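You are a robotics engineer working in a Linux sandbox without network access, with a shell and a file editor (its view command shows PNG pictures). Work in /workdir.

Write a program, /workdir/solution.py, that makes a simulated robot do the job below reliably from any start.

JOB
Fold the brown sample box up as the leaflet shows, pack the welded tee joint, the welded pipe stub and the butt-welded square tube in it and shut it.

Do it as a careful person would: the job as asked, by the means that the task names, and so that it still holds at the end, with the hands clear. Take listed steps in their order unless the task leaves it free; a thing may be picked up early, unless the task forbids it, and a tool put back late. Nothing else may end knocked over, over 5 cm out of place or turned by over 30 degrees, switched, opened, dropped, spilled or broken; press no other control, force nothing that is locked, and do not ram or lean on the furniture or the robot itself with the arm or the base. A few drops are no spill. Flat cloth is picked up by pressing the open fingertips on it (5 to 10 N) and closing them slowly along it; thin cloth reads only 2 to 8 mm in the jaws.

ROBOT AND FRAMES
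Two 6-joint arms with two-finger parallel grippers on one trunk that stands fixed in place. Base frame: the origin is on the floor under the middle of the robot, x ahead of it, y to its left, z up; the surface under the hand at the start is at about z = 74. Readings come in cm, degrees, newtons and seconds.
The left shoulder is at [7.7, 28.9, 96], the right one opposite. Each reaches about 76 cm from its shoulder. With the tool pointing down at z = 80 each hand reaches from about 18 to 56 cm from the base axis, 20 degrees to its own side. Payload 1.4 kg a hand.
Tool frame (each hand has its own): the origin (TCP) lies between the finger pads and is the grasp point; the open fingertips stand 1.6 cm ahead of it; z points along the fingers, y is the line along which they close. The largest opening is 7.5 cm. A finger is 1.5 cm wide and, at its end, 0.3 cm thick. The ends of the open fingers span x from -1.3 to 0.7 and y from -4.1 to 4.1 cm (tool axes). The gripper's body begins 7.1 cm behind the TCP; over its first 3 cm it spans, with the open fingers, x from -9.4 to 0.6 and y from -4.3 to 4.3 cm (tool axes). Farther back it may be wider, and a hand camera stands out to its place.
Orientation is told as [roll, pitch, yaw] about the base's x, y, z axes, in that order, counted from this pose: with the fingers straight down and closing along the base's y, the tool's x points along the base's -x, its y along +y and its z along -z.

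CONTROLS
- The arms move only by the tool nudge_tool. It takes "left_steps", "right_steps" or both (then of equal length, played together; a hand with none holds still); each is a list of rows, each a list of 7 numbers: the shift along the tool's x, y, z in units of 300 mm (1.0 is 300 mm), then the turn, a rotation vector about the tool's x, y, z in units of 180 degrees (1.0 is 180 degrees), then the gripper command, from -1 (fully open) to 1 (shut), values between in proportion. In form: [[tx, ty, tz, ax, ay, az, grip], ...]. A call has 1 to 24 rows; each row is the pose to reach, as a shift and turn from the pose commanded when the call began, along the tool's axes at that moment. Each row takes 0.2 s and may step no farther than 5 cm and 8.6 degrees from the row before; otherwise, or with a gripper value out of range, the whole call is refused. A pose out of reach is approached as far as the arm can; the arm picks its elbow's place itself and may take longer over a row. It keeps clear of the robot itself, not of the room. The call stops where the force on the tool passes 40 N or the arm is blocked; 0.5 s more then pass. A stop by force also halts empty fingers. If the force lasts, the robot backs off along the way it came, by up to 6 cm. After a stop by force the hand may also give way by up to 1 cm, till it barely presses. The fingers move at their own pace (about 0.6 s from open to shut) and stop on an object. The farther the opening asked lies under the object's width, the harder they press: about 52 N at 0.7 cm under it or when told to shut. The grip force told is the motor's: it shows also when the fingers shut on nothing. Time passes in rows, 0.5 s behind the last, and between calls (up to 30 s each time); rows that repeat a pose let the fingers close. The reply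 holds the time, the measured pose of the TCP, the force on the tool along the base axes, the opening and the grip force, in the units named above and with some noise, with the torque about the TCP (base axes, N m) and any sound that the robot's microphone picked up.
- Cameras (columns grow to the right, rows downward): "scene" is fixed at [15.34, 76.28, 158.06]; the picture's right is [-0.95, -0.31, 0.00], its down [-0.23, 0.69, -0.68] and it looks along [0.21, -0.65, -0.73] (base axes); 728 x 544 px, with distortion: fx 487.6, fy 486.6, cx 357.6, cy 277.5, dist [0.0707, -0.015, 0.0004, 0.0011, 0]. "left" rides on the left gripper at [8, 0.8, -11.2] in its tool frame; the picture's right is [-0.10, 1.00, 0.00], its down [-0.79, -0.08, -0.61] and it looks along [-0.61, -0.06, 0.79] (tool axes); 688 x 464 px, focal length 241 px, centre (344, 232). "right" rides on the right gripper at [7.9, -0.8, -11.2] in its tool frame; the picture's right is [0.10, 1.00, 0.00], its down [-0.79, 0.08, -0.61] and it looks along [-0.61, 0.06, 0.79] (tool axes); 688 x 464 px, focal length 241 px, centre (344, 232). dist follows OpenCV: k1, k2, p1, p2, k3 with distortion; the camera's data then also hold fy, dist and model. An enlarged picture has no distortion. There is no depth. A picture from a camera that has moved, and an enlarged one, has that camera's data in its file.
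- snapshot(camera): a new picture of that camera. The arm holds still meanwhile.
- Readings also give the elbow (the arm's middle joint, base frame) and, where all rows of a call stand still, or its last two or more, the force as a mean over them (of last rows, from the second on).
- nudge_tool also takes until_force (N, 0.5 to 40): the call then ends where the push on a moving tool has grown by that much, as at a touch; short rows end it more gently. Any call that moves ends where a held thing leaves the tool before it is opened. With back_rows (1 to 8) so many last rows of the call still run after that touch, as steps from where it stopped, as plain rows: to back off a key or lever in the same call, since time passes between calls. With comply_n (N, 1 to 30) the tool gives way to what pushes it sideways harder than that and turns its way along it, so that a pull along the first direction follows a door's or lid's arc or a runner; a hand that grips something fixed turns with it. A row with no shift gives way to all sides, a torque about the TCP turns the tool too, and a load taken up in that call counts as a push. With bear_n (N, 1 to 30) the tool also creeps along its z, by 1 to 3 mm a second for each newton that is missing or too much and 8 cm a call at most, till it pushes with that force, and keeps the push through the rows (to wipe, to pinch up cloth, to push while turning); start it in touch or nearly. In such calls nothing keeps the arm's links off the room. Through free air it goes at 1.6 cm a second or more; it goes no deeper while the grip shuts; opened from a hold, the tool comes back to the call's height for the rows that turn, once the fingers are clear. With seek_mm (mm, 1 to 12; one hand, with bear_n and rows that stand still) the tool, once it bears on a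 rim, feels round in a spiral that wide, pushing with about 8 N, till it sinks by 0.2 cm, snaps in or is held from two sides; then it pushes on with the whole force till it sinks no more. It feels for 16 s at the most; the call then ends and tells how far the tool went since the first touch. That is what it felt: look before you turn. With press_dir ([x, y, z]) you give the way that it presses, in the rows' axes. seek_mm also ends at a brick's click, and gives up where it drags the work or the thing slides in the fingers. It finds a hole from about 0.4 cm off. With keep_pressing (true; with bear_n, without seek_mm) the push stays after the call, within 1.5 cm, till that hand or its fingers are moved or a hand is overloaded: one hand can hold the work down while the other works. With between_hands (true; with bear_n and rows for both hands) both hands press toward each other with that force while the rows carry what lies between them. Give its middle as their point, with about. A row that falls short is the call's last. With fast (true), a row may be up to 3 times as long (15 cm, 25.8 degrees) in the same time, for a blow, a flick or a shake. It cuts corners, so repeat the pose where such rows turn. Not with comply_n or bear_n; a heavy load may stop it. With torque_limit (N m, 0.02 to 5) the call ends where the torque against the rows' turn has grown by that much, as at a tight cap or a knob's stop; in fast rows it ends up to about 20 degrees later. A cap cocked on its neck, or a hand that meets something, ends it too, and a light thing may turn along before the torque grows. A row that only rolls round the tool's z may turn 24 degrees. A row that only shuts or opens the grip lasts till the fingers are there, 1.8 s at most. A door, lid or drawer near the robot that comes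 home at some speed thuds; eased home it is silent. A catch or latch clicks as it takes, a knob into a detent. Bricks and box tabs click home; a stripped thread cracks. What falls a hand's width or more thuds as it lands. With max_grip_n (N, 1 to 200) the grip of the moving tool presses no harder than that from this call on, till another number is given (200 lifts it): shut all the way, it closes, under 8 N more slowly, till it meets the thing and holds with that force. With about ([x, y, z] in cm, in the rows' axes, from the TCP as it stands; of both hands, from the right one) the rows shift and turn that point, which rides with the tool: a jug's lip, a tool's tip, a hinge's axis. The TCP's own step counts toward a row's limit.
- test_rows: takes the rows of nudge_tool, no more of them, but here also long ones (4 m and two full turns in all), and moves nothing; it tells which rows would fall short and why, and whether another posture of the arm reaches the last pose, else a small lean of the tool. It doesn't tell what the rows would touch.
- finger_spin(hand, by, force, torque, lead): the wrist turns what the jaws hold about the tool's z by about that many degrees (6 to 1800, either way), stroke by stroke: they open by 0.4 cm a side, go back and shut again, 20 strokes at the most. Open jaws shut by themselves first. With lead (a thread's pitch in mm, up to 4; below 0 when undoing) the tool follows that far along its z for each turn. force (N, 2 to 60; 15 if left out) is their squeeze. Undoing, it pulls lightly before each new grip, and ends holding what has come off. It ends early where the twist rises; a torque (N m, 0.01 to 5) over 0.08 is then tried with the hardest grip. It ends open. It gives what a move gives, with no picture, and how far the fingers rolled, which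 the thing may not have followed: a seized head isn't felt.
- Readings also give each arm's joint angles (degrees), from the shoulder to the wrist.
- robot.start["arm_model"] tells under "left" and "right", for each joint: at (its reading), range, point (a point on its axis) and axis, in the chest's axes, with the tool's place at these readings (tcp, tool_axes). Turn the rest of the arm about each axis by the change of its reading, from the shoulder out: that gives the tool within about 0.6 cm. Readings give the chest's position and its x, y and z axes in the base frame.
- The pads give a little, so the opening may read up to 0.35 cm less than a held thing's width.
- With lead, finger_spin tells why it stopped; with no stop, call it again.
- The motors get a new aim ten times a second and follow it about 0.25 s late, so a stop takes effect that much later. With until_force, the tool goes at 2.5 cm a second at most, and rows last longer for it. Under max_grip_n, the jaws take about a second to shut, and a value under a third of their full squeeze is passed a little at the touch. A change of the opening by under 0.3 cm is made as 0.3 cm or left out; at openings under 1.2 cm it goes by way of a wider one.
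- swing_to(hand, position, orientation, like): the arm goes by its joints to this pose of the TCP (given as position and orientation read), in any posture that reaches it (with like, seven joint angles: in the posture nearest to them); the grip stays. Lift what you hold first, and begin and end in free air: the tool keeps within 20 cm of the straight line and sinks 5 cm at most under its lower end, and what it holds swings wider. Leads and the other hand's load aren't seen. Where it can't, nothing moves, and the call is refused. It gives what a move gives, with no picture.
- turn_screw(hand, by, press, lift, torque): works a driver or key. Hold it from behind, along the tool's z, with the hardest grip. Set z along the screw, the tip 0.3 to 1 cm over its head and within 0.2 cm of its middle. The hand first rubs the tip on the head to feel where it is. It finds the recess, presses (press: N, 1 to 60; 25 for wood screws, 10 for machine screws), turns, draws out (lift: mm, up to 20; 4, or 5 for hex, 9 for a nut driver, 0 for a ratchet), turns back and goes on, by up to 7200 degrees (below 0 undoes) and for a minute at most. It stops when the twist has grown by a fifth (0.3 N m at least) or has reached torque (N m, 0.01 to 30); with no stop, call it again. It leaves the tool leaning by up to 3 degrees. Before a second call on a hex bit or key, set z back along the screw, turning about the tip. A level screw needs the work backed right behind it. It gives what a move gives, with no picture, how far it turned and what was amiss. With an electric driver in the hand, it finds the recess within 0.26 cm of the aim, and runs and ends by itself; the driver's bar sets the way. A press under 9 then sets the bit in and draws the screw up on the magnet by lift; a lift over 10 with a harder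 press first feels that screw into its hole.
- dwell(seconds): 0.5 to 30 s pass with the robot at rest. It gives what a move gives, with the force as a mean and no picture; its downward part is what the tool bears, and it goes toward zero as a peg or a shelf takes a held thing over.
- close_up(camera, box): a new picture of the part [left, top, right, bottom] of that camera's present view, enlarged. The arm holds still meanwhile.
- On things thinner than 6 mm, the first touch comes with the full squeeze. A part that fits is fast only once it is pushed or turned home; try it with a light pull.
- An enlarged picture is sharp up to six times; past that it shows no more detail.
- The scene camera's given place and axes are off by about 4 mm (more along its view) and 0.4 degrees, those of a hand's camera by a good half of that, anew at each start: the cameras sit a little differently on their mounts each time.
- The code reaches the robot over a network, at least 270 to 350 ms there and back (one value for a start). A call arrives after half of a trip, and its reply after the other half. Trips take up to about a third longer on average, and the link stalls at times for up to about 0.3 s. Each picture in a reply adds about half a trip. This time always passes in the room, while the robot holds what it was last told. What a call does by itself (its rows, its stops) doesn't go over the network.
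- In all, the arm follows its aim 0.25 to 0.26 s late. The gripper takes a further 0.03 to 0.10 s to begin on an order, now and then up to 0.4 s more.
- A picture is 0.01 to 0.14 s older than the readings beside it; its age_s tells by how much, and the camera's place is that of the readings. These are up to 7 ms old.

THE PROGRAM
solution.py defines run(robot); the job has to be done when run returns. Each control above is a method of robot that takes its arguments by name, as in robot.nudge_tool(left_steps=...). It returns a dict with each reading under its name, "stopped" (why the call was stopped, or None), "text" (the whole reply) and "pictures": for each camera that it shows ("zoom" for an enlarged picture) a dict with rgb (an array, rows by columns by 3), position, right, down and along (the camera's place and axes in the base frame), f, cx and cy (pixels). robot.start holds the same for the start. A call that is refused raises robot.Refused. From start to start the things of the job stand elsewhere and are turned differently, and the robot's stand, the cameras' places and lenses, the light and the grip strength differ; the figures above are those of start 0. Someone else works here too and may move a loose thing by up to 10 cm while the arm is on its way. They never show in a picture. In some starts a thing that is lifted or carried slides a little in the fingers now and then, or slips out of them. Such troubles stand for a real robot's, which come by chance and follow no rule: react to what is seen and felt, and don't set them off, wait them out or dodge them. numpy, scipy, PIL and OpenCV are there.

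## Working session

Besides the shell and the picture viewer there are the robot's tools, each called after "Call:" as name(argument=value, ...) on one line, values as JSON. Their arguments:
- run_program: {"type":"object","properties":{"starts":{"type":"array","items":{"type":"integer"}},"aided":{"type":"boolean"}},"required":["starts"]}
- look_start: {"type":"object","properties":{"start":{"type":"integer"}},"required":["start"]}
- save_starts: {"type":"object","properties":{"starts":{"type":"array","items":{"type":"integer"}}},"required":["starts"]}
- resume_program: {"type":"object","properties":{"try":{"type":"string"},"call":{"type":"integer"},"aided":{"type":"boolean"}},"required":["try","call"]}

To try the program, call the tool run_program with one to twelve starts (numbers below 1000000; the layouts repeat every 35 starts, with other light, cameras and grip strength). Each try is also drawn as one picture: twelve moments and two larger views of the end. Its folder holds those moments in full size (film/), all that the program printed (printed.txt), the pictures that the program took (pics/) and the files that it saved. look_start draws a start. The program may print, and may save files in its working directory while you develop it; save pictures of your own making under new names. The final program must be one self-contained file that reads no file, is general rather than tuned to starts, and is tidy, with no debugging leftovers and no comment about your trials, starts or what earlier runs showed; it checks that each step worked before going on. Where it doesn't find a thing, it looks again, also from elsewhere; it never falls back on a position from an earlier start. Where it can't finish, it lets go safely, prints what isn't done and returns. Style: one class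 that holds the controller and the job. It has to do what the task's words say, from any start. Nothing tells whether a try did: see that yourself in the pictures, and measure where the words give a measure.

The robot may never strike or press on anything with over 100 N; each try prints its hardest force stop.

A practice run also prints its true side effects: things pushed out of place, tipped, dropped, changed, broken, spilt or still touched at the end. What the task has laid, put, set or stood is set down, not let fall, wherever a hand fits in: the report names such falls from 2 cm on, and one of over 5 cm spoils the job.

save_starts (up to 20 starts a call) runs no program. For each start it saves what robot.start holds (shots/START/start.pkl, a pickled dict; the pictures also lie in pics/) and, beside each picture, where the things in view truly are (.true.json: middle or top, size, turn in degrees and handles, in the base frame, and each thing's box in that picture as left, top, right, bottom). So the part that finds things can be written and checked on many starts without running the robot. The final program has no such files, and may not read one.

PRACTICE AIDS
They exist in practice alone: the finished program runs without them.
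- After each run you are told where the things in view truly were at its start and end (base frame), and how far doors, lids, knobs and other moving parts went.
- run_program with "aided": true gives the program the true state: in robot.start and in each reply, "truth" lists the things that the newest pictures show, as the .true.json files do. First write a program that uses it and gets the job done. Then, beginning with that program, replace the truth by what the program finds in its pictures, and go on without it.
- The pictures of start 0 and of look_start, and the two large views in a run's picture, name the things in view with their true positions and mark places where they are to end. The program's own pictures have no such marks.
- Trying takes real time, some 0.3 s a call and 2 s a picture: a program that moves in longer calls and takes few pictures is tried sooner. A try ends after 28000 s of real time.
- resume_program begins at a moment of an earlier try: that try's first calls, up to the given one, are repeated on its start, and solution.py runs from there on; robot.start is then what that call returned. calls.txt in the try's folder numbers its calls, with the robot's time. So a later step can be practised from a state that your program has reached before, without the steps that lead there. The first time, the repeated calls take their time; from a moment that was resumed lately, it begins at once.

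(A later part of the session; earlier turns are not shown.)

Call:
run_program(starts=[62,39,48,67], aided=true)

```text
start 62: the program ran to its end; ended at 1640 s after 685 calls; force stops 4, the hardest at 46 N; side effects: none; picture: runs/092_start62/film.png
truly, at the start (base frame, cm): brown sample box middle [42.6, 14.8, 74.1], turned 8.0 degrees; welded tee joint middle [27.0, -19.1, 75.3], turned 24.0 degrees; brown sample box inside top [42.5, 15.0, 74.3], turned 8.0 degrees; welded pipe stub middle [38.2, -19.8, 75.3], turned 172.0 degrees; butt-welded square tube middle [48.7, -13.4, 75.2], turned 116.0 degrees; brown sample box left side middle [29.9, 13.2, 74.1], turned to 0.0 degrees (shut 90.0, open 0.0); brown sample box left front ear middle [31.4, 2.0, 74.1], turned to -0.0 degrees (shut 90.0, open 0.0); brown sample box left back ear middle [28.4, 24.3, 74.1], turned to 0.0 degrees (shut 90.0, open 0.0); brown sample box front wall middle [44.1, 3.6, 74.1], turned to -0.0 degrees (shut 90.0, open 0.0); brown sample box wall top middle [44.4, 0.7, 74.1], turned to -0.0 degrees (shut 90.0, open 0.0); brown sample box back wall middle [41.1, 26.1, 74.1], turned to -0.0 degrees (shut 90.0, open 0.0); brown sample box inner wall middle [44.8, -2.3, 74.1], turned to -0.0 degrees (shut 90.0, open 0.0); brown sample box right side middle [55.3, 16.5, 74.1], turned to 0.0 degrees (shut 90.0, open 0.0); brown sample box left lid wing middle [27.9, 35.6, 74.1], turned to 0.0 degrees (shut 90.0, open 0.0); brown sample box right front ear middle [56.7, 5.4, 74.1], turned to -0.0 degrees (shut 90.0, open 0.0); brown sample box lid middle [39.6, 36.8, 74.1], turned to 0.0 degrees (shut 90.0, open 0.0)
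truly, at the end (base frame, cm): brown sample box middle [41.6, 15.8, 74.1], turned 14.0 degrees; welded tee joint middle [36.1, 10.1, 75.6], turned 104.0 degrees; welded pipe stub middle [38.2, -19.8, 75.3], turned 172.0 degrees; butt-welded square tube middle [44.1, -29.9, 75.2], turned 180.0 degrees
truly, parts that move: brown sample box left side turns from 90 (shut) to 0 (open) degrees: 0 at the start, 0 to 140.4 on the way, 91.4 at the end; brown sample box left front ear turns from 90 (shut) to 0 (open) degrees: -0 at the start, -10.2 to 151.7 on the way, 89.6 at the end; brown sample box left back ear turns from 90 (shut) to 0 (open) degrees: 0 at the start, -10.2 to 156.2 on the way, 90.4 at the end; brown sample box front wall turns from 90 (shut) to 0 (open) degrees: -0 at the start, -0.1 to 91.8 on the way, 89.5 at the end; brown sample box wall top turns from 90 (shut) to 0 (open) degrees: -0 at the start, -0 to 97.2 on the way, 89.5 at the end; brown sample box back wall turns from 90 (shut) to 0 (open) degrees: -0 at the start, -0.5 to 90.5 on the way, 88.6 at the end; brown sample box inner wall turns from 90 (shut) to 0 (open) degrees: -0 at the start, -0.1 to 111.5 on the way, 89.7 at the end; brown sample box right side turns from 90 (shut) to 0 (open) degrees: 0 at the start, 0 to 140.2 on the way, 91.3 at the end
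d as far as the arm can: row 2 (row 2: the arm would meet the other arm; short by 0.5 cm and 1.0 degrees)
[665] look [96, 41] [-0.1 -0.1  0.1] BW+20 L-26 LBE-17 RS+4 RBE-25 RLW+5 BAD
[665] looked  T: FW=90 WT=89 IW=90 BW=68 L=57 LF=39 LS=91 LFE=90 LBE=110 LLW=99 RS=89 RFE=90 RBE=114 RLW=84 |40.6,17.7,15
MARK over call 665 t 1589.3
[668] lid w7.50 g2 F[-2  3 16] tips [  6.3 -14.6  17.3] [ 6.5 -7.4 15.1] z[ 0.49 -0.27 -0.83] T: FW=90 WT=89 IW=90 BW=77 L=56 LF=36 LS=91 LFE=90 LBE=94 LLW=98 RS=92 RFE=90 RBE=129 RLW=90 |46.4,10.7,11
[669] lid w7.01 g37 F[-4  3 17] tips [  6.3 -14.9  17.3] [ 6.6 -8.2 15.3] z[ 0.5  -0.27 -0.82] T: FW=90 WT=89 IW=90 BW=79 L=56 LF=31 LS=91 LFE=90 LBE=94 LLW=98 RS=92 RFE=90 RBE=129 RLW=90 |46.4,10.7,11
[670] lid w6.04 g27 F[-4  1 17] tips [  6.3 -15.4  16.5] [ 6.7 -9.4 15.6] z[ 0.51 -0.15 -0.85] T: FW=90 WT=89 IW=90 BW=80 L=56 LF=34 LS=91 LFE=90 LBE=94 LLW=98 RS=92 RFE=90 RBE=128 RLW=90 |46.4,10.7,11
[671] lid w4.62 g29 F[-3  3 20] tips [  6.5 -15.8  16. ] [  6.7 -11.2  16.2] z[ 0.53  0.   -0.85] T: FW=90 WT=89 IW=90 BW=83 L=57 LF=29 LS=91 LFE=90 LBE=94 LLW=98 RS=92 RFE=90 RBE=127 RLW=90 |46.4,10.7,11
[672] lid w4.59 g30 F[-1 -1 23] tips [  6.3 -16.6  13.9] [  6.5 -12.2  15.1] z[ 0.55  0.18 -0.81] T: FW=90 WT=89 IW=90 BW=85 L=59 LF=37 LS=91 LFE=90 LBE=94 LLW=98 RS=92 RFE=90 RBE=122 RLW=92 |46.4,10.7,11
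[673] lid w4.40 g1 F[-6  6  5] tips [  2.9 -14.2   4.7] [  3.  -10.1   6.2] z[ 0.35  0.33 -0.88] T: FW=90 WT=89 IW=90 BW=89 L=89 LF=10 LS=91 LFE=90 LBE=90 LLW=98 RS=91 RFE=90 RBE=90 RLW=88 |41.2,15.9,15
[674] lid w4.71 g1 F[ 3 -1  9] tips [  2.9 -14.5   6.6] [ 3.  -9.8  6.2] z[ 0.35 -0.09 -0.93] T: FW=90 WT=89 IW=90 BW=89 L=90 LF=3 LS=91 LFE=90 LBE=90 LLW=98 RS=91 RFE=90 RBE=90 RLW=88 |41.2,15.9,15
[675] lid w7.50 g0 F[ 0  1 11] tips [  3.  -17.5   8.3] [  3.1 -10.3   6.2] z[ 0.35 -0.26 -0.9 ] T: FW=89 WT=89 IW=90 BW=89 L=90 LS=91 LFE=90 LBE=90 LLW=98 RS=91 RFE=90 RBE=90 RLW=88 |41.5,15.6,14
[676] lid w7.41 g0 F[ 2 -2 14] tips [  2.9 -20.5   8.6] [  3.2 -13.9   5.1] z[ 0.34 -0.45 -0.83] T: FW=89 WT=90 IW=90 BW=89 L=91 LF=-33 LS=91 LFE=90 LBE=90 LLW=98 RS=91 RFE=90 RBE=90 RLW=88 |42.2,13.4,14 tilt 43 z80.0
[680] look [66, 13] [-0.3  0.1 -0.3] LF+81 LBE+20 RBE+25 RLW-5 BAD
[680] end  T: FW=90 WT=90 IW=90 BW=89 L=87 LF=7 LS=91 LFE=90 LBE=90 LLW=98 RS=91 RFE=90 RBE=90 RLW=89 |41.6,15.8,14
MARK shut the lid call 680 t 1624.9
[685] END  T: FW=90 WT=90 IW=90 BW=89 L=87 LF=7 LS=91 LFE=90 LBE=90 LLW=98 RS=91 RFE=90 RBE=90 RLW=89 |41.6,15.8,14

start 39: the program ran to its end; ended at 1500 s after 623 calls; force stops 0; side effects: sample box flap is still touched; picture: runs/092_start39/film.png
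truly, at the start (base frame, cm): brown sample box middle [39.6, 5.4, 74.1], turned -14.0 degrees; welded tee joint middle [52.7, -20.7, 75.3], turned -139.0 degrees; brown sample box inside top [39.6, 5.6, 74.3], turned -14.0 degrees; welded pipe stub middle [39.6, -27.1, 75.3], turned 174.0 degrees; butt-welded square tube middle [56.2, -36.1, 75.2], turned -174.0 degrees; brown sample box left side middle [27.1, 8.6, 74.1], turned to 0.0 degrees (shut 90.0, open 0.0); brown sample box left front ear middle [24.4, -2.3, 74.1], turned to -0.0 degrees (shut 90.0, open 0.0); brown sample box front wall middle [36.7, -5.5, 74.1], turned to -0.0 degrees (shut 90.0, open 0.0); brown sample box wall top middle [36.0, -8.4, 74.1], turned to -0.0 degrees (shut 90.0, open 0.0); brown sample box left back ear middle [30.0, 19.5, 74.1], turned to 0.0 degrees (shut 90.0, open 0.0); brown sample box inner wall middle [35.2, -11.3, 74.1], turned to -0.0 degrees (shut 90.0, open 0.0); brown sample box back wall middle [42.4, 16.4, 74.1], turned to -0.0 degrees (shut 90.0, open 0.0); brown sample box right side middle [52.0, 2.2, 74.1], turned to 0.0 degrees (shut 90.0, open 0.0); brown sample box right front ear middle [49.1, -8.7, 74.1], turned to -0.0 degrees (shut 90.0, open 0.0); brown sample box left lid wing middle [33.8, 30.1, 74.1], turned to 0.0 degrees (shut 90.0, open 0.0); brown sample box right back ear middle [54.8, 13.1, 74.1], turned to 0.0 degrees (shut 90.0, open 0.0)
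truly, at the end (base frame, cm): brown sample box middle [38.1, -4.6, 74.1], turned -8.0 degrees; welded tee joint middle [31.9, -3.3, 75.6], turned -99.0 degrees; brown sample box inside top [38.1, -4.4, 74.3], turned -8.0 degrees; welded pipe stub middle [37.3, -4.2, 75.6], turned -40.0 degrees; butt-welded square tube middle [42.5, -5.5, 75.5], turned -104.0 degrees; brown sample box lid flap middle [38.2, -3.5, 92.5], turned to 66.6 degrees (shut 90.0, open 0.0); brown sample box lid middle [39.0, 2.7, 85.7], turned to 61.8 degrees (shut 90.0, open 0.0); brown sample box left lid wing middle [29.0, 2.1, 85.0], turned to 84.9 degrees (shut 90.0, open 0.0); brown sample box left back ear middle [31.9, 4.5, 76.8], turned to 93.6 degrees (shut 90.0, open 0.0); brown sample box left side middle [28.0, -3.2, 76.8], turned to 89.0 degrees (shut 90.0, open 0.0); brown sample box back wall middle [39.4, 5.4, 76.4], turned to 58.2 degrees (shut 90.0, open 0.0); brown sample box wall top middle [36.9, -12.8, 79.5], turned to 86.4 degrees (shut 90.0, open 0.0); brown sample box right lid wing middle [48.6, -0.5, 85.0], turned to 84.9 degrees (shut 90.0, open 0.0); brown sample box inner wall middle [37.0, -12.5, 76.9], turned to 92.8 degrees (shut 90.0, open 0.0); brown sample box left front ear middle [29.8, -11.9, 76.9], turned to 89.6 degrees (shut 90.0, open 0.0); brown sample box front wall middle [36.9, -13.2, 76.8], turned to 89.5 degrees (shut 90.0, open 0.0)
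truly, parts that move: brown sample box left side turns from 90 (shut) to 0 (open) degrees: 0 at the start, 0 to 148 on the way, 89 at the end; brown sample box left front ear turns from 90 (shut) to 0 (open) degrees: -0 at the start, -27.8 to 152 on the way, 89.6 at the end; brown sample box front wall turns from 90 (shut) to 0 (open) degrees: -0 at the start, -0.1 to 90.7 on the way, 89.5 at the end; brown sample box wall top turns from 90 (shut) to 0 (open) degrees: -0 at the start, -0 to 97.3 on the way, 86.4 at the end; brown sample box left back ear turns from 90 (shut) to 0 (open) degrees: 0 at the start, -27.8 to 155.5 on the way, 93.6 at the end; brown sample box inner wall turns from 90 (shut) to 0 (open) degrees: -0 at the start, -0.2 to 111.7 on the way, 92.8 at the end; brown sample box back wall turns from 90 (shut) to 0 (open) degrees: -0 at the start, -1.6 to 90.5 on the way, 58.2 at the end; brown sample box right side turns from 90 (shut) to 0 (open) degrees: 0 at the start, 0 to 140.9 on the way, 89.1 at the end
hort by 2.9 cm and 0.0 degrees)
[608] look [0, 0] [0.4 5.7 2. ] BW+60 L-53 LF-37 LBE+17 RBE-4 BAD
[609] look [120, 189] [ 0.1 -0.3  0.3] BW-7 L+7 LF-37 LBE+17 RBE-4 BAD
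[609] choose  -1.79 [ 39.  -2. -21.]
WARN call 610 gap 3.5 joint -0 plat 5.5
NOTE 610 left hand out of reach, approached as far as the arm can: row 1 (row 1: joint 4 at its end (1 is at the shoulder); short by 3.2 cm and 8.0 degrees)
shut the lid: the left arm was stopped on its way
NOT DONE shut the lid no attempt worked
WARN call 611 gap 8.3 joint -2 plat 3.8
WARN call 612 gap 7.5 joint -9 plat 3.8
NOTE 612 left hand out of reach, approached as far as the arm can: row 2 (row 2: joint 4 at its end (1 is at the shoulder); short by 1.5 cm and 0.0 degrees)
WARN call 613 gap 4.6 joint -0 plat 5.5
NOTE 613 left hand out of reach, approached as far as the arm can: row 1 (row 1: joint 4 at its end (1 is at the shoulder); short by 3.3 cm and 8.0 degrees)
NOTE 614 left hand out of reach, approached as far as the arm can: row 1 (row 1: joint 4 at its end (1 is at the shoulder); short by 2.8 cm and 0.0 degrees)
WARN call 615 gap 4.6 joint -0 plat 5.5
NOTE 615 left hand out of reach, approached as far as the arm can: row 1 (row 1: joint 4 at its end (1 is at the shoulder); short by 3.3 cm and 8.0 degrees)
NOTE 616 left hand out of reach, approached as far as the arm can: row 1 (row 1: joint 4 at its end (1 is at the shoulder); short by 2.9 cm and 0.0 degrees)
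WARN call 617 gap 8.3 joint -2 plat 3.9
WARN call 618 gap 7.4 joint -9 plat 3.9
NOTE 618 left hand out of reach, approached as far as the arm can: row 2 (row 2: joint 4 at its end (1 is at the shoulder); short by 1.5 cm and 0.0 degrees)
WARN call 619 gap 4.6 joint -0 plat 5.5
NOTE 619 left hand out of reach, approached as far as the arm can: row 1 (row 1: joint 4 at its end (1 is at the shoulder); short by 3.3 cm and 8.0 degrees)
NOTE 620 left hand out of reach, approached as far as the arm can: row 1 (row 1: joint 4 at its end (1 is at the shoulder); short by 3.0 cm and 0.0 degrees)
WARN call 621 gap 4.6 joint -0 plat 5.5
NOTE 621 left hand out of reach, approached as far as the arm can: row 1 (row 1: joint 4 at its end (1 is at the shoulder); short by 3.2 cm and 8.0 degrees)
NOTE 622 left hand out of reach, approached as far as the arm can: row 1 (row 1: joint 4 at its end (1 is at the shoulder); short by 2.9 cm and 0.0 degrees)
[623] END  T: FW=90 WT=86 IW=93 BW=58 L=62 LF=67 LS=89 LFE=90 LBE=94 LLW=85 RS=89 RFE=90 RBE=98 RLW=85 |38.1,-4.6,-8

start 48: the program ran to its end; ended at 1544 s after 626 calls; force stops 0; side effects: sample box on the floor; picture: runs/092_start48/film.png
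truly, at the start (base frame, cm): brown sample box middle [52.3, 3.7, 74.1], turned 29.0 degrees; welded tee joint middle [38.1, -26.2, 75.3], turned 75.0 degrees; brown sample box inside top [52.2, 3.8, 74.3], turned 29.0 degrees; welded pipe stub middle [50.8, -27.3, 75.3], turned -44.0 degrees; butt-welded square tube middle [65.4, -27.0, 75.2], turned 91.0 degrees; brown sample box left back ear middle [35.6, 7.4, 74.1], turned to 0.0 degrees (shut 90.0, open 0.0); brown sample box left lid wing middle [31.2, 17.7, 74.1], turned to 0.0 degrees (shut 90.0, open 0.0); brown sample box left side middle [41.0, -2.5, 74.1], turned to 0.0 degrees (shut 90.0, open 0.0); brown sample box back wall middle [46.8, 13.6, 74.1], turned to -0.0 degrees (shut 90.0, open 0.0); brown sample box lid middle [41.7, 23.1, 74.1], turned to -0.0 degrees (shut 90.0, open 0.0); brown sample box left front ear middle [46.5, -12.3, 74.1], turned to -0.0 degrees (shut 90.0, open 0.0); brown sample box lid flap middle [36.7, 32.2, 74.1], turned to 0.0 degrees (shut 90.0, open 0.0); brown sample box front wall middle [57.7, -6.2, 74.1], turned to -0.0 degrees (shut 90.0, open 0.0); brown sample box wall top middle [59.2, -8.9, 74.1], turned to -0.0 degrees (shut 90.0, open 0.0); brown sample box right back ear middle [58.1, 19.7, 74.1], turned to 0.0 degrees (shut 90.0, open 0.0); brown sample box right lid wing middle [51.8, 29.0, 74.1], turned to 0.0 degrees (shut 90.0, open 0.0)
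truly, at the end (base frame, cm): brown sample box middle [23.8, -22.0, 2.8], turned -156.0 degrees; welded tee joint middle [38.0, -26.2, 75.3], turned 76.0 degrees; brown sample box inside top [23.9, -22.2, 2.9], turned -156.0 degrees; welded pipe stub middle [39.3, -34.8, 75.3], turned -20.0 degrees; butt-welded square tube middle [42.8, -30.1, 75.5], turned 178.0 degrees
truly, parts that move: brown sample box left back ear turns from 90 (shut) to 0 (open) degrees: 0 at the start, -27.9 to 145.4 on the way, 86.9 at the end; brown sample box left lid wing turns from 90 (shut) to 0 (open) degrees: 0 at the start, -0.1 to 167.6 on the way, 87.5 at the end; brown sample box left side turns from 90 (shut) to 0 (open) degrees: 0 at the start, 0 to 148.1 on the way, 89.1 at the end; brown sample box back wall turns from 90 (shut) to 0 (open) degrees: -0 at the start, -0.3 to 90.5 on the way, 21.3 at the end; brown sample box lid turns from 90 (shut) to 0 (open) degrees: -0 at the start, -1.2 to 100.6 on the way, 53.8 at the end; brown sample box left front ear turns from 90 (shut) to 0 (open) degrees: -0 at the start, -27.8 to 148.7 on the way, 89.6 at the end; brown sample box lid flap turns from 90 (shut) to 0 (open) degrees: 0 at the start, 0 to 121.8 on the way, 72.3 at the end; brown sample box front wall turns from 90 (shut) to 0 (open) degrees: -0 at the start, -0 to 90.5 on the way, 89.5 at the end
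 RFE=90 RBE=93 RLW=85 |30.5,-6.3,-32
[598] lid w6.45 g8 F[-2  5  9] tips [ 3.1 -7.6 14.8] [ 3.2 -1.1 14.7] z[ 0.4  -0.03 -0.92] T: FW=90 WT=88 IW=91 BW=73 L=31 LF=77 LS=89 LFE=90 LBE=88 LLW=88 RS=89 RFE=90 RBE=93 RLW=85 |30.7,-6.4,-31
STOPPED 599 stopped in row 3 (left hand): the held thing left the tool; the comman
[600] lid w5.56 g3 F[-1  2  8] tips [ 3.7 -6.9 13.4] [ 3.6 -1.4 14.3] z[ 0.42  0.15 -0.9 ] T: FW=90 WT=88 IW=91 BW=60 L=48 LF=82 LS=89 LFE=90 LBE=87 LLW=88 RS=89 RFE=90 RBE=92 RLW=85 |30.7,-7.2,-28
STOPPED 601 stopped in row 3 (left hand): the held thing left the tool; the comman
[602] lid w4.37 g6 F[1 2 6] tips [ 3.3 -6.1 10.8] [ 3.3 -2.  12.3] z[ 0.39  0.33 -0.86] T: FW=90 WT=88 IW=91 BW=33 L=79 LF=90 LS=89 LFE=90 LBE=87 LLW=88 RS=89 RFE=90 RBE=92 RLW=85 |29.6,-8.8,-27
[603] lid w4.35 g5 F[ 2  4 14] tips [ 3.4 -5.6 10.4] [ 3.4 -1.9 12.7] z[ 0.4   0.49 -0.77] T: FW=90 WT=88 IW=91 BW=33 L=79 LF=102 LS=89 LFE=90 LBE=89 LLW=88 RS=89 RFE=90 RBE=92 RLW=84 |29.3,-9.4,-28
[604] lid w4.40 g8 F[-1 10 17] tips [ 3.4 -4.9 10.3] [ 3.4 -1.4 13. ] z[ 0.4   0.56 -0.73] T: FW=90 WT=88 IW=91 BW=33 L=79 LF=107 LS=89 LFE=90 LBE=89 LLW=88 RS=89 RFE=90 RBE=92 RLW=84 |29.3,-9.4,-28
[605] lid w4.78 g5 F[ 1  4 12] tips [ 3.9 -6.2  9.2] [ 3.8 -1.5 10. ] z[ 0.41  0.16 -0.9 ] T: FW=90 WT=88 IW=91 L=101 LF=91 LS=89 LFE=90 LBE=92 LLW=88 RS=89 RFE=90 RBE=94 RLW=84 |28.4,-10.0,-31
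[606] lid w7.51 g1 F[-1  6 17] tips [ 4.3 -8.4  9.9] [ 4.1 -0.9 10.1] z[ 0.43  0.03 -0.9 ] T: FW=90 WT=88 IW=91 L=96 LF=87 LS=89 LFE=90 LBE=87 LLW=88 RS=89 RFE=90 RBE=94 RLW=84 |28.1,-10.0,-32
[607] lid w7.51 g0 F[-2  5 29] tips [ 4.4 -8.   9.9] [ 4.1 -0.5  9.7] z[ 0.44 -0.01 -0.9 ] T: FW=90 WT=88 IW=91 L=93 LF=87 LS=89 LFE=90 LBE=87 LLW=88 RS=89 RFE=90 RBE=94 RLW=84 |28.0,-10.0,-32
NOTE 609 heard: thud
[611] look [0, 0] [ 11.3  23.  131. ] BW+79 L+31 LF+16 BAD
[612] look [0, 0] [-11.6 -12.2 149. ] BW+79 L+31 LF+16 BAD
shut the lid: the box is not seen
[618] look [0, 0] [0. 0. 0.] BW+54 L+54 BAD
[619] look [0, 0] [ -5.6  59.8 -30. ] BW+36 L-6 BAD
shut the lid: the box is not seen
[621] look [0, 0] [0. 0. 0.] BW+60 L+48 BAD
[622] look [0, 0] [ -5.6  41.8 -30. ] BW+33 BAD
shut the lid: the box is not seen
[624] look [0, 0] [0. 0. 0.] BW+60 L+48 BAD
[625] look [0, 0] [ -5.6  41.8 -30. ] BW+33 BAD
shut the lid: the box is not seen
NOT DONE shut the lid no attempt worked
[626] END  T: FW=90 WT=88 IW=91 BW=21 L=54 LF=72 LS=89 LFE=90 LBE=87 LLW=88 RS=89 RFE=90 RBE=94 RLW=84 |23.8,-22.0,-156 tilt 18 z2.8

start 67: the program crashed; ended at 1506 s after 629 calls; force stops 0; side effects: sample box lid is still touched; sample box flap is still touched; picture: runs/092_start67/film.png
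truly, at the start (base frame, cm): brown sample box middle [47.2, 19.4, 74.1], turned -173.0 degrees; welded tee joint middle [50.0, -26.0, 75.3], turned 45.0 degrees; brown sample box inside top [47.2, 19.2, 74.3], turned -173.0 degrees; welded pipe stub middle [31.3, -13.0, 75.3], turned 53.0 degrees; butt-welded square tube middle [62.9, -25.3, 75.2], turned 83.0 degrees; brown sample box right lid wing middle [38.2, -4.3, 74.1], turned to 0.0 degrees (shut 90.0, open 0.0); brown sample box right back ear middle [35.8, 6.7, 74.1], turned to 0.0 degrees (shut 90.0, open 0.0); brown sample box lid flap middle [51.1, -12.8, 74.1], turned to 0.0 degrees (shut 90.0, open 0.0); brown sample box right side middle [34.4, 17.9, 74.1], turned to 0.0 degrees (shut 90.0, open 0.0); brown sample box lid middle [49.8, -2.6, 74.1], turned to 0.0 degrees (shut 90.0, open 0.0); brown sample box back wall middle [48.5, 8.2, 74.1], turned to -0.0 degrees (shut 90.0, open 0.0); brown sample box right front ear middle [33.1, 29.0, 74.1], turned to -0.0 degrees (shut 90.0, open 0.0); brown sample box left lid wing middle [61.6, -1.5, 74.1], turned to 0.0 degrees (shut 90.0, open 0.0); brown sample box front wall middle [45.8, 30.7, 74.1], turned to -0.0 degrees (shut 90.0, open 0.0); brown sample box wall top middle [45.5, 33.6, 74.1], turned to -0.0 degrees (shut 90.0, open 0.0); brown sample box left back ear middle [61.2, 9.8, 74.1], turned to 0.0 degrees (shut 90.0, open 0.0)
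truly, at the end (base frame, cm): brown sample box middle [34.8, 16.5, 74.1], turned -146.0 degrees; welded tee joint middle [40.1, 19.0, 75.6], turned -58.0 degrees; brown sample box inside top [34.9, 16.4, 74.3], turned -146.0 degrees; welded pipe stub middle [35.0, 16.6, 75.6], turned -58.0 degrees; butt-welded square tube middle [30.1, 13.0, 75.5], turned -58.0 degrees; brown sample box lid middle [39.0, 10.2, 85.6], turned to 63.7 degrees (shut 90.0, open 0.0); brown sample box lid flap middle [35.7, 15.1, 91.5], turned to 92.0 degrees (shut 90.0, open 0.0); brown sample box right lid wing middle [29.6, 6.3, 84.9], turned to 84.7 degrees (shut 90.0, open 0.0); brown sample box left lid wing middle [46.1, 17.3, 84.9], turned to 84.5 degrees (shut 90.0, open 0.0); brown sample box right back ear middle [32.8, 6.1, 76.9], turned to 104.7 degrees (shut 90.0, open 0.0); brown sample box back wall middle [40.4, 8.0, 76.4], turned to 56.0 degrees (shut 90.0, open 0.0); brown sample box wall top middle [30.2, 23.5, 79.5], turned to 82.0 degrees (shut 90.0, open 0.0); brown sample box right side middle [26.3, 10.9, 76.8], turned to 88.8 degrees (shut 90.0, open 0.0); brown sample box left back ear middle [45.1, 14.3, 76.9], turned to 104.8 degrees (shut 90.0, open 0.0); brown sample box inner wall middle [30.4, 23.1, 76.9], turned to 97.1 degrees (shut 90.0, open 0.0); brown sample box left side middle [43.3, 22.1, 76.8], turned to 88.7 degrees (shut 90.0, open 0.0)
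truly, parts that move: brown sample box right lid wing turns from 90 (shut) to 0 (open) degrees: 0 at the start, 0 to 168.4 on the way, 84.7 at the end; brown sample box right back ear turns from 90 (shut) to 0 (open) degrees: 0 at the start, -12.4 to 156.7 on the way, 104.7 at the end; brown sample box lid flap turns from 90 (shut) to 0 (open) degrees: 0 at the start, 0 to 120.4 on the way, 92 at the end; brown sample box right side turns from 90 (shut) to 0 (open) degrees: 0 at the start, 0 to 141.9 on the way, 88.8 at the end; brown sample box lid turns from 90 (shut) to 0 (open) degrees: 0 at the start, -3.3 to 88.7 on the way, 63.7 at the end; brown sample box back wall turns from 90 (shut) to 0 (open) degrees: -0 at the start, -0.4 to 90.5 on the way, 56 at the end; brown sample box right front ear turns from 90 (shut) to 0 (open) degrees: -0 at the start, -12.2 to 150.7 on the way, 89.6 at the end; brown sample box left lid wing turns from 90 (shut) to 0 (open) degrees: 0 at the start, 0 to 144.8 on the way, 84.5 at the end
1 plat 4.3
[627] lid w4.30 g4 F[ 1 -3 13] tips [-0.8 -1.9 13.2] [-1.  -5.5 10.9] z[-0.42  0.5  -0.76] T: FW=90 WT=82 IW=97 BW=57 L=63 LF=87 LS=89 LFE=90 LBE=100 LLW=84 RS=89 RFE=90 RBE=100 RLW=84 |34.9,16.4,-147
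shut the lid: the right hand cannot reach [37. 12. 82.]
WARN call 628 gap 14.1 joint 0 plat 5.7
shut the lid: the right hand cannot reach [36. 13. 89.]
NOT DONE shut the lid no attempt worked
WARN call 629 gap 13.7 joint 1 plat 5.3
Traceback (most recent call last):
  File "/workdir/dev/harness.py", line 112, in go
    try: st()
         ~~^^
  File "/workdir/dev/job.py", line 1861, in <lambda>
    yield lambda: self.fold('shut the lid', {'back wall': 84, 'lid': 86}, lambda _: self.shut_lid())
                  ~~~~~~~~~^^^^^^^^^^^^^^^^^^^^^^^^^^^^^^^^^^^^^^^^^^^^^^^^^^^^^^^^^^^^^^^^^^^^^^^^^
  File "/workdir/dev/job.py", line 1840, in fold
    self.achieve(task, self.short_of(least), action, least)
    ~~~~~~~~~~~~^^^^^^^^^^^^^^^^^^^^^^^^^^^^^^^^^^^^^^^^^^^
  File "/workdir/dev/job.py", line 1833, in achieve
    raise Trouble('no attempt worked')
job.Trouble: no attempt worked

During handling of the above exception, another exception occurred:

Traceback (most recent call last):
  File "solution.py", line 4, in run
    Dev(robot).go()
    ~~~~~~~~~~~~~^^
  File "/workdir/dev/harness.py", line 114, in go
    print('NOT DONE',s.task,t); s.withdraw()
                                ~~~~~~~~~~^^
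  File "/workdir/dev/job.py", line 1799, in withdraw
    self.lift_off(hand, max(3, TABLE + 8 - self.point(hand)[2]))
    ~~~~~~~~~~~~~^^^^^^^^^^^^^^^^^^^^^^^^^^^^^^^^^^^^^^^^^^^^^^^
  File "/workdir/dev/job.py", line 1102, in lift_off
    self.move({hand: [self.aim(hand, p, R, 0 * TIP), self.aim(hand, p + up * Z, R, 0 * TIP)]}, step=2)
                                                     ~~~~~~~~^^^^^^^^^^^^^^^^^^^^^^^^^^^^^^
  File "/workdir/dev/harness.py", line 44, in aim
    def aim(s,hand,point,R,at=TIP,push=None): return super().aim(hand,point,R,at,None if DRY else push)
                                                     ~~~~~~~~~~~^^^^^^^^^^^^^^^^^^^^^^^^^^^^^^^^^^^^^^^
  File "/workdir/dev/job.py", line 254, in aim
    raise Trouble(f'the {hand} hand cannot reach {point.round()}')
job.Trouble: the right hand cannot reach [35. 13. 89.]
```

```bash
cd /workdir
for s in 62 39 48 67; do echo "== $s"; grep -E "^MARK|NOT DONE|BAD|STOPPED|CRASH|^[a-z].*: " runs/092_start$s/printed.txt | cut -c1-150 | head -50; done
```

```text
== 62
MARK move the samples aside call 27 t 44.8
STOPPED 47 stopped in row 9 (left hand): the arm was blocked (hand on something o
MARK fold the sides up call 119 t 352.1
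MARK fold in the front ears call 156 t 451.9
MARK fold in the back ears call 182 t 559.7
MARK held call 222 t 640.6
MARK raised call 235 t 663.6
MARK rolled call 248 t 686.6
MARK roll the front wall call 265 t 720.4
STOPPED 336 stopped in row 3 (left hand): the force on the tool passed its limit a
fold up the lid wings: the left lid wing does not lift
STOPPED 363 stopped in row 4 (left hand): the force on the tool passed its limit a
STOPPED 372 stopped in row 3 (left hand): the force on the tool passed its limit a
fold up the lid wings: the left lid wing does not lift
MARK fold up the lid wings call 445 t 1088.5
MARK fold up the lid flap call 469 t 1140.9
MARK raise the back wall call 513 t 1258.5
pack the samples: the square tube is out of reach
pack the samples: the square tube is out of reach
pack the samples: the square tube is out of reach
pack the samples: the square tube is out of reach
NOT DONE pack the samples no attempt worked
MARK over call 581 t 1388.8
[595] look [143, 43] [ 0.  -0.1  0.3] BW-8 LF+63 RBE+3 RLW-4 BAD
[598] look [0, 0] [ -4.   -5.5 -31. ] L-13 LF-16 BAD
[599] look [98, 96] [ 0.3  0.1 -0.2] WT+9 BW+4 L-4 LF-16 LBE+3 BAD
shut the lid: the box is not where it was
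[605] look [0, 0] [ -1.2  -5.3 -13. ] BW+52 L+82 BAD
[606] look [34, 115] [ 0.5 -0.4 -0.9] BW-14 L+64 RFE-7 BAD
[610] look [0, 142] [ 0.3  0.3 -0.1] BW+34 BAD
[624] look [75, 55] [ 0.  -0.   0.1] BW+20 L-27 LBE-25 RBE-25 BAD
MARK over call 624 t 1494.4
STOPPED 631 stopped in row 3 (left hand): the held thing left the tool; the comman
STOPPED 636 stopped in row 3 (left hand): the force on the tool passed its limit a
[640] look [0, 0] [-0.6  1.8  4. ] BW+29 L+43 LF+49 LBE+19 RBE+24 RLW-5 BAD
[641] look [22, 0] [ 2.1  0.8 15.1] BW+26 L+49 LF+49 LBE+19 RBE+23 RLW-5 BAD
shut the lid: the box is not seen
[665] look [96, 41] [-0.1 -0.1  0.1] BW+20 L-26 LBE-17 RS+4 RBE-25 RLW+5 BAD
MARK over call 665 t 1589.3
[680] look [66, 13] [-0.3  0.1 -0.3] LF+81 LBE+20 RBE+25 RLW-5 BAD
MARK shut the lid call 680 t 1624.9
== 39
MARK move the samples aside call 41 t 69.3
[54] look [0, 0] [-2.6  1.6  8. ] BAD
[99] look [259, 79] [ 0.1 -0.3  0.3] LFE+13 LBE+13 BAD
STOPPED 118 stopped in row 9 (left hand): the arm was blocked (hand on something o
STOPPED 127 stopped in row 9 (left hand): the arm was blocked (hand on something o
MARK fold the sides up call 142 t 358.5
[182] look [211, 197] [-0.1 -0.2  0.3] LFE-17 RFE+7 BAD
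MARK fold in the front ears call 182 t 472.3
MARK fold in the back ears call 208 t 580.3
MARK held call 228 t 625.5
MARK raised call 241 t 647.5
MARK rolled call 254 t 671.0
MARK roll the front wall call 271 t 705.9
fold up the lid wings: the right lid wing was missed
MARK fold up the lid wings call 374 t 958.8
MARK fold up the lid flap call 398 t 1010.7
MARK raise the back wall call 451 t 1145.0
[480] look [170, 94] [ 0.2  0.1 -0.2] FW-3 LF+7 LLW+3 RBE+9 BAD
MARK pack the samples call 505 t 1246.9
MARK over call 523 t 1285.4
[537] look [82, 43] [ 0.1 -0.1 -0.1] LF+61 RLW-3 BAD
[542] look [0, 135] [ 0.  -0.1  0.1] BW+45 L+24 LBE+4 RBE+4 BAD
[556] look [0, 0] [ 0.2  3.  -1.9] BW+50 L-15 LBE-18 BAD
[557] look [0, 43] [0.1 0.3 4.3] BW+20 L-14 LBE-18 BAD
shut the lid: the box is not seen
[567] look [214, 199] [ 0.1 -0.2 -0.2] L-15 LBE+13 RFE-5 RBE-5 BAD
[570] look [229, 136] [ 0.1 -0.  -0.1] BW-12 L+16 LF-14 BAD
[585] look [0, 0] [-0.   2.5 -3.2] BW+20 L-16 LBE-16 BAD
[586] look [88, 66] [0.2 0.  0.3] BW+19 L-22 LBE-17 BAD
MARK over call 586 t 1426.8
STOPPED 589 stopped in row 2 (left hand): the held thing left the tool; the comman
STOPPED 591 stopped in row 3 (left hand): the held thing left the tool; the comman
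STOPPED 593 stopped in row 3 (left hand): the held thing left the tool; the comman
STOPPED 595 stopped in row 3 (left hand): the held thing left the tool; the comman
shut the lid: the left hand cannot reach [34. -1. 96.]
[608] look [0, 0] [0.4 5.7 2. ] BW+60 L-53 LF-37 LBE+17 RBE-4 BAD
[609] look [120, 189] [ 0.1 -0.3  0.3] BW-7 L+7 LF-37 LBE+17 RBE-4 BAD
shut the lid: the left arm was stopped on its way
NOT DONE shut the lid no attempt worked
== 48
move the samples aside: the square tube was missed
move the samples aside: the square tube is not where it was
move the samples aside: the tee joint is not where it was
NOT DONE move the samples aside no attempt worked
[65] look [0, 0] [-5.   2.1  5. ] BAD
[150] look [193, 104] [0.  0.1 0.3] LS-3 LFE+12 LBE+12 BAD
MARK fold the sides up call 184 t 429.5
MARK fold in the front ears call 225 t 551.3
[255] look [0, 0] [ 1.9  2.3 11.8] LBE+26 RBE+6 BAD
MARK fold in the back ears call 256 t 674.8
MARK held call 290 t 755.1
MARK raised call 303 t 777.5
MARK rolled call 316 t 803.0
MARK roll the front wall call 334 t 839.7
STOPPED 353 stopped in row 9 (left hand): the arm was blocked (hand on something o
[401] look [157, 17] [-0.  -0.  -0.3] LS+4 LLW+9 RBE+5 BAD
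[410] look [165, 60] [-0.  -0.  -0.2] LLW+12 BAD
fold up the lid wings: the left lid wing was missed
MARK fold up the lid wings call 475 t 1177.3
MARK fold up the lid flap call 499 t 1231.3
[520] look [91, 112] [0.1 0.  0.3] LLW+13 BAD
[543] look [66, 140] [ 0.2 -0.   0.5] BW-3 L+4 LF+10 BAD
MARK raise the back wall call 543 t 1352.9
pack the samples: the tee joint is not where it was
pack the samples: the tee joint is out of reach
pack the samples: the tee joint is out of reach
pack the samples: the tee joint is out of reach
NOT DONE pack the samples no attempt worked
[594] look [0, 0] [1.1 2.4 3.1] L+16 BAD
MARK over call 595 t 1447.5
STOPPED 599 stopped in row 3 (left hand): the held thing left the tool; the comman
STOPPED 601 stopped in row 3 (left hand): the held thing left the tool; the comman
[611] look [0, 0] [ 11.3  23.  131. ] BW+79 L+31 LF+16 BAD
[612] look [0, 0] [-11.6 -12.2 149. ] BW+79 L+31 LF+16 BAD
shut the lid: the box is not seen
[618] look [0, 0] [0. 0. 0.] BW+54 L+54 BAD
[619] look [0, 0] [ -5.6  59.8 -30. ] BW+36 L-6 BAD
shut the lid: the box is not seen
[621] look [0, 0] [0. 0. 0.] BW+60 L+48 BAD
[622] look [0, 0] [ -5.6  41.8 -30. ] BW+33 BAD
shut the lid: the box is not seen
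[624] look [0, 0] [0. 0. 0.] BW+60 L+48 BAD
[625] look [0, 0] [ -5.6  41.8 -30. ] BW+33 BAD
shut the lid: the box is not seen
NOT DONE shut the lid no attempt worked
== 67
MARK move the samples aside call 35 t 62.8
MARK fold the sides up call 115 t 281.9
MARK fold in the front ears call 142 t 366.1
MARK fold in the back ears call 179 t 497.6
MARK held call 199 t 540.1
MARK raised call 212 t 563.9
MARK rolled call 225 t 588.3
MARK roll the front wall call 243 t 624.4
MARK fold up the lid wings call 321 t 820.4
MARK fold up the lid flap call 345 t 873.5
[377] look [101, 51] [ 0.5 -0.2  0.5] WT+7 IW-6 BW+4 L-5 LLW-3 RFE+6 RLW+12 BAD
raise the back wall: the right hand cannot reach [38. 11. 92.]
raise the back wall: the right hand cannot reach [37. 11. 92.]
raise the back wall: the right hand cannot reach [33. 14. 91.]
NOT DONE raise the back wall no attempt worked
[416] look [0, 0] [ 1.2 -1.2 -0.6] BW+4 L-4 BAD
[417] look [144, 119] [ 0.2 -0.2 -0.1] BW+4 L-4 RFE+8 RLW+16 BAD
[487] look [158, 85] [ 0.1 -0.3  0.9] BW+3 LF+17 RFE+8 BAD
MARK pack the samples call 494 t 1205.0
[528] look [169, 79] [-0.  -0.1  0.5] L+3 LF+14 BAD
MARK over call 528 t 1280.1
[542] look [167, 40] [-0.  -0.1  0.1] LF+56 RBE+3 BAD
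[547] look [0, 94] [-0. -0. -0.] BW+33 L+17 LBE+4 BAD
[561] look [38, 0] [ 1.1 -2.1  0.2] BW+21 L-18 LBE-20 RBE-18 BAD
[562] look [123, 49] [ 0.2 -0.   0.3] BW+20 L-22 LBE-20 RBE-18 BAD
MARK over call 562 t 1354.0
STOPPED 566 stopped in row 2 (right hand): the held thing left the tool; the comma
STOPPED 567 stopped in row 1 (right hand): the held thing left the tool; the comma
STOPPED 569 stopped in row 3 (right hand): the held thing left the tool; the comma
STOPPED 571 stopped in row 3 (right hand): the held thing left the tool; the comma
STOPPED 574 stopped in row 2 (right hand): the held thing left the tool; the comma
shut the lid: the right hand cannot reach [32. 11. 94.]
[584] look [0, 0] [ 2.  -6.9  2. ] BW-27 LF+4 LBE+14 RBE+13 BAD
[585] look [0, 0] [ 11.5 -26.2  -4. ] BW+30 L+32 LF+4 LBE+14 RBE+13 BAD
shut the lid: the box is not seen
[617] look [128, 67] [ 0.6 -0.6  0. ] BW+23 L-24 RFE+8 RBE-13 BAD
MARK over call 617 t 1479.7
STOPPED 622 stopped in row 3 (right hand): the held thing left the tool; the comma
STOPPED 624 stopped in row 3 (right hand): the held thing left the tool; the comma
STOPPED 626 stopped in row 3 (right hand): the held thing left the tool; the comma
shut the lid: the right hand cannot reach [37. 12. 82.]
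shut the lid: the right hand cannot reach [36. 13. 89.]
NOT DONE shut the lid no attempt worked
job.Trouble: no attempt worked
    print('NOT DONE',s.task,t); s.withdraw()
job.Trouble: the right hand cannot reach [35. 13. 89.]
```

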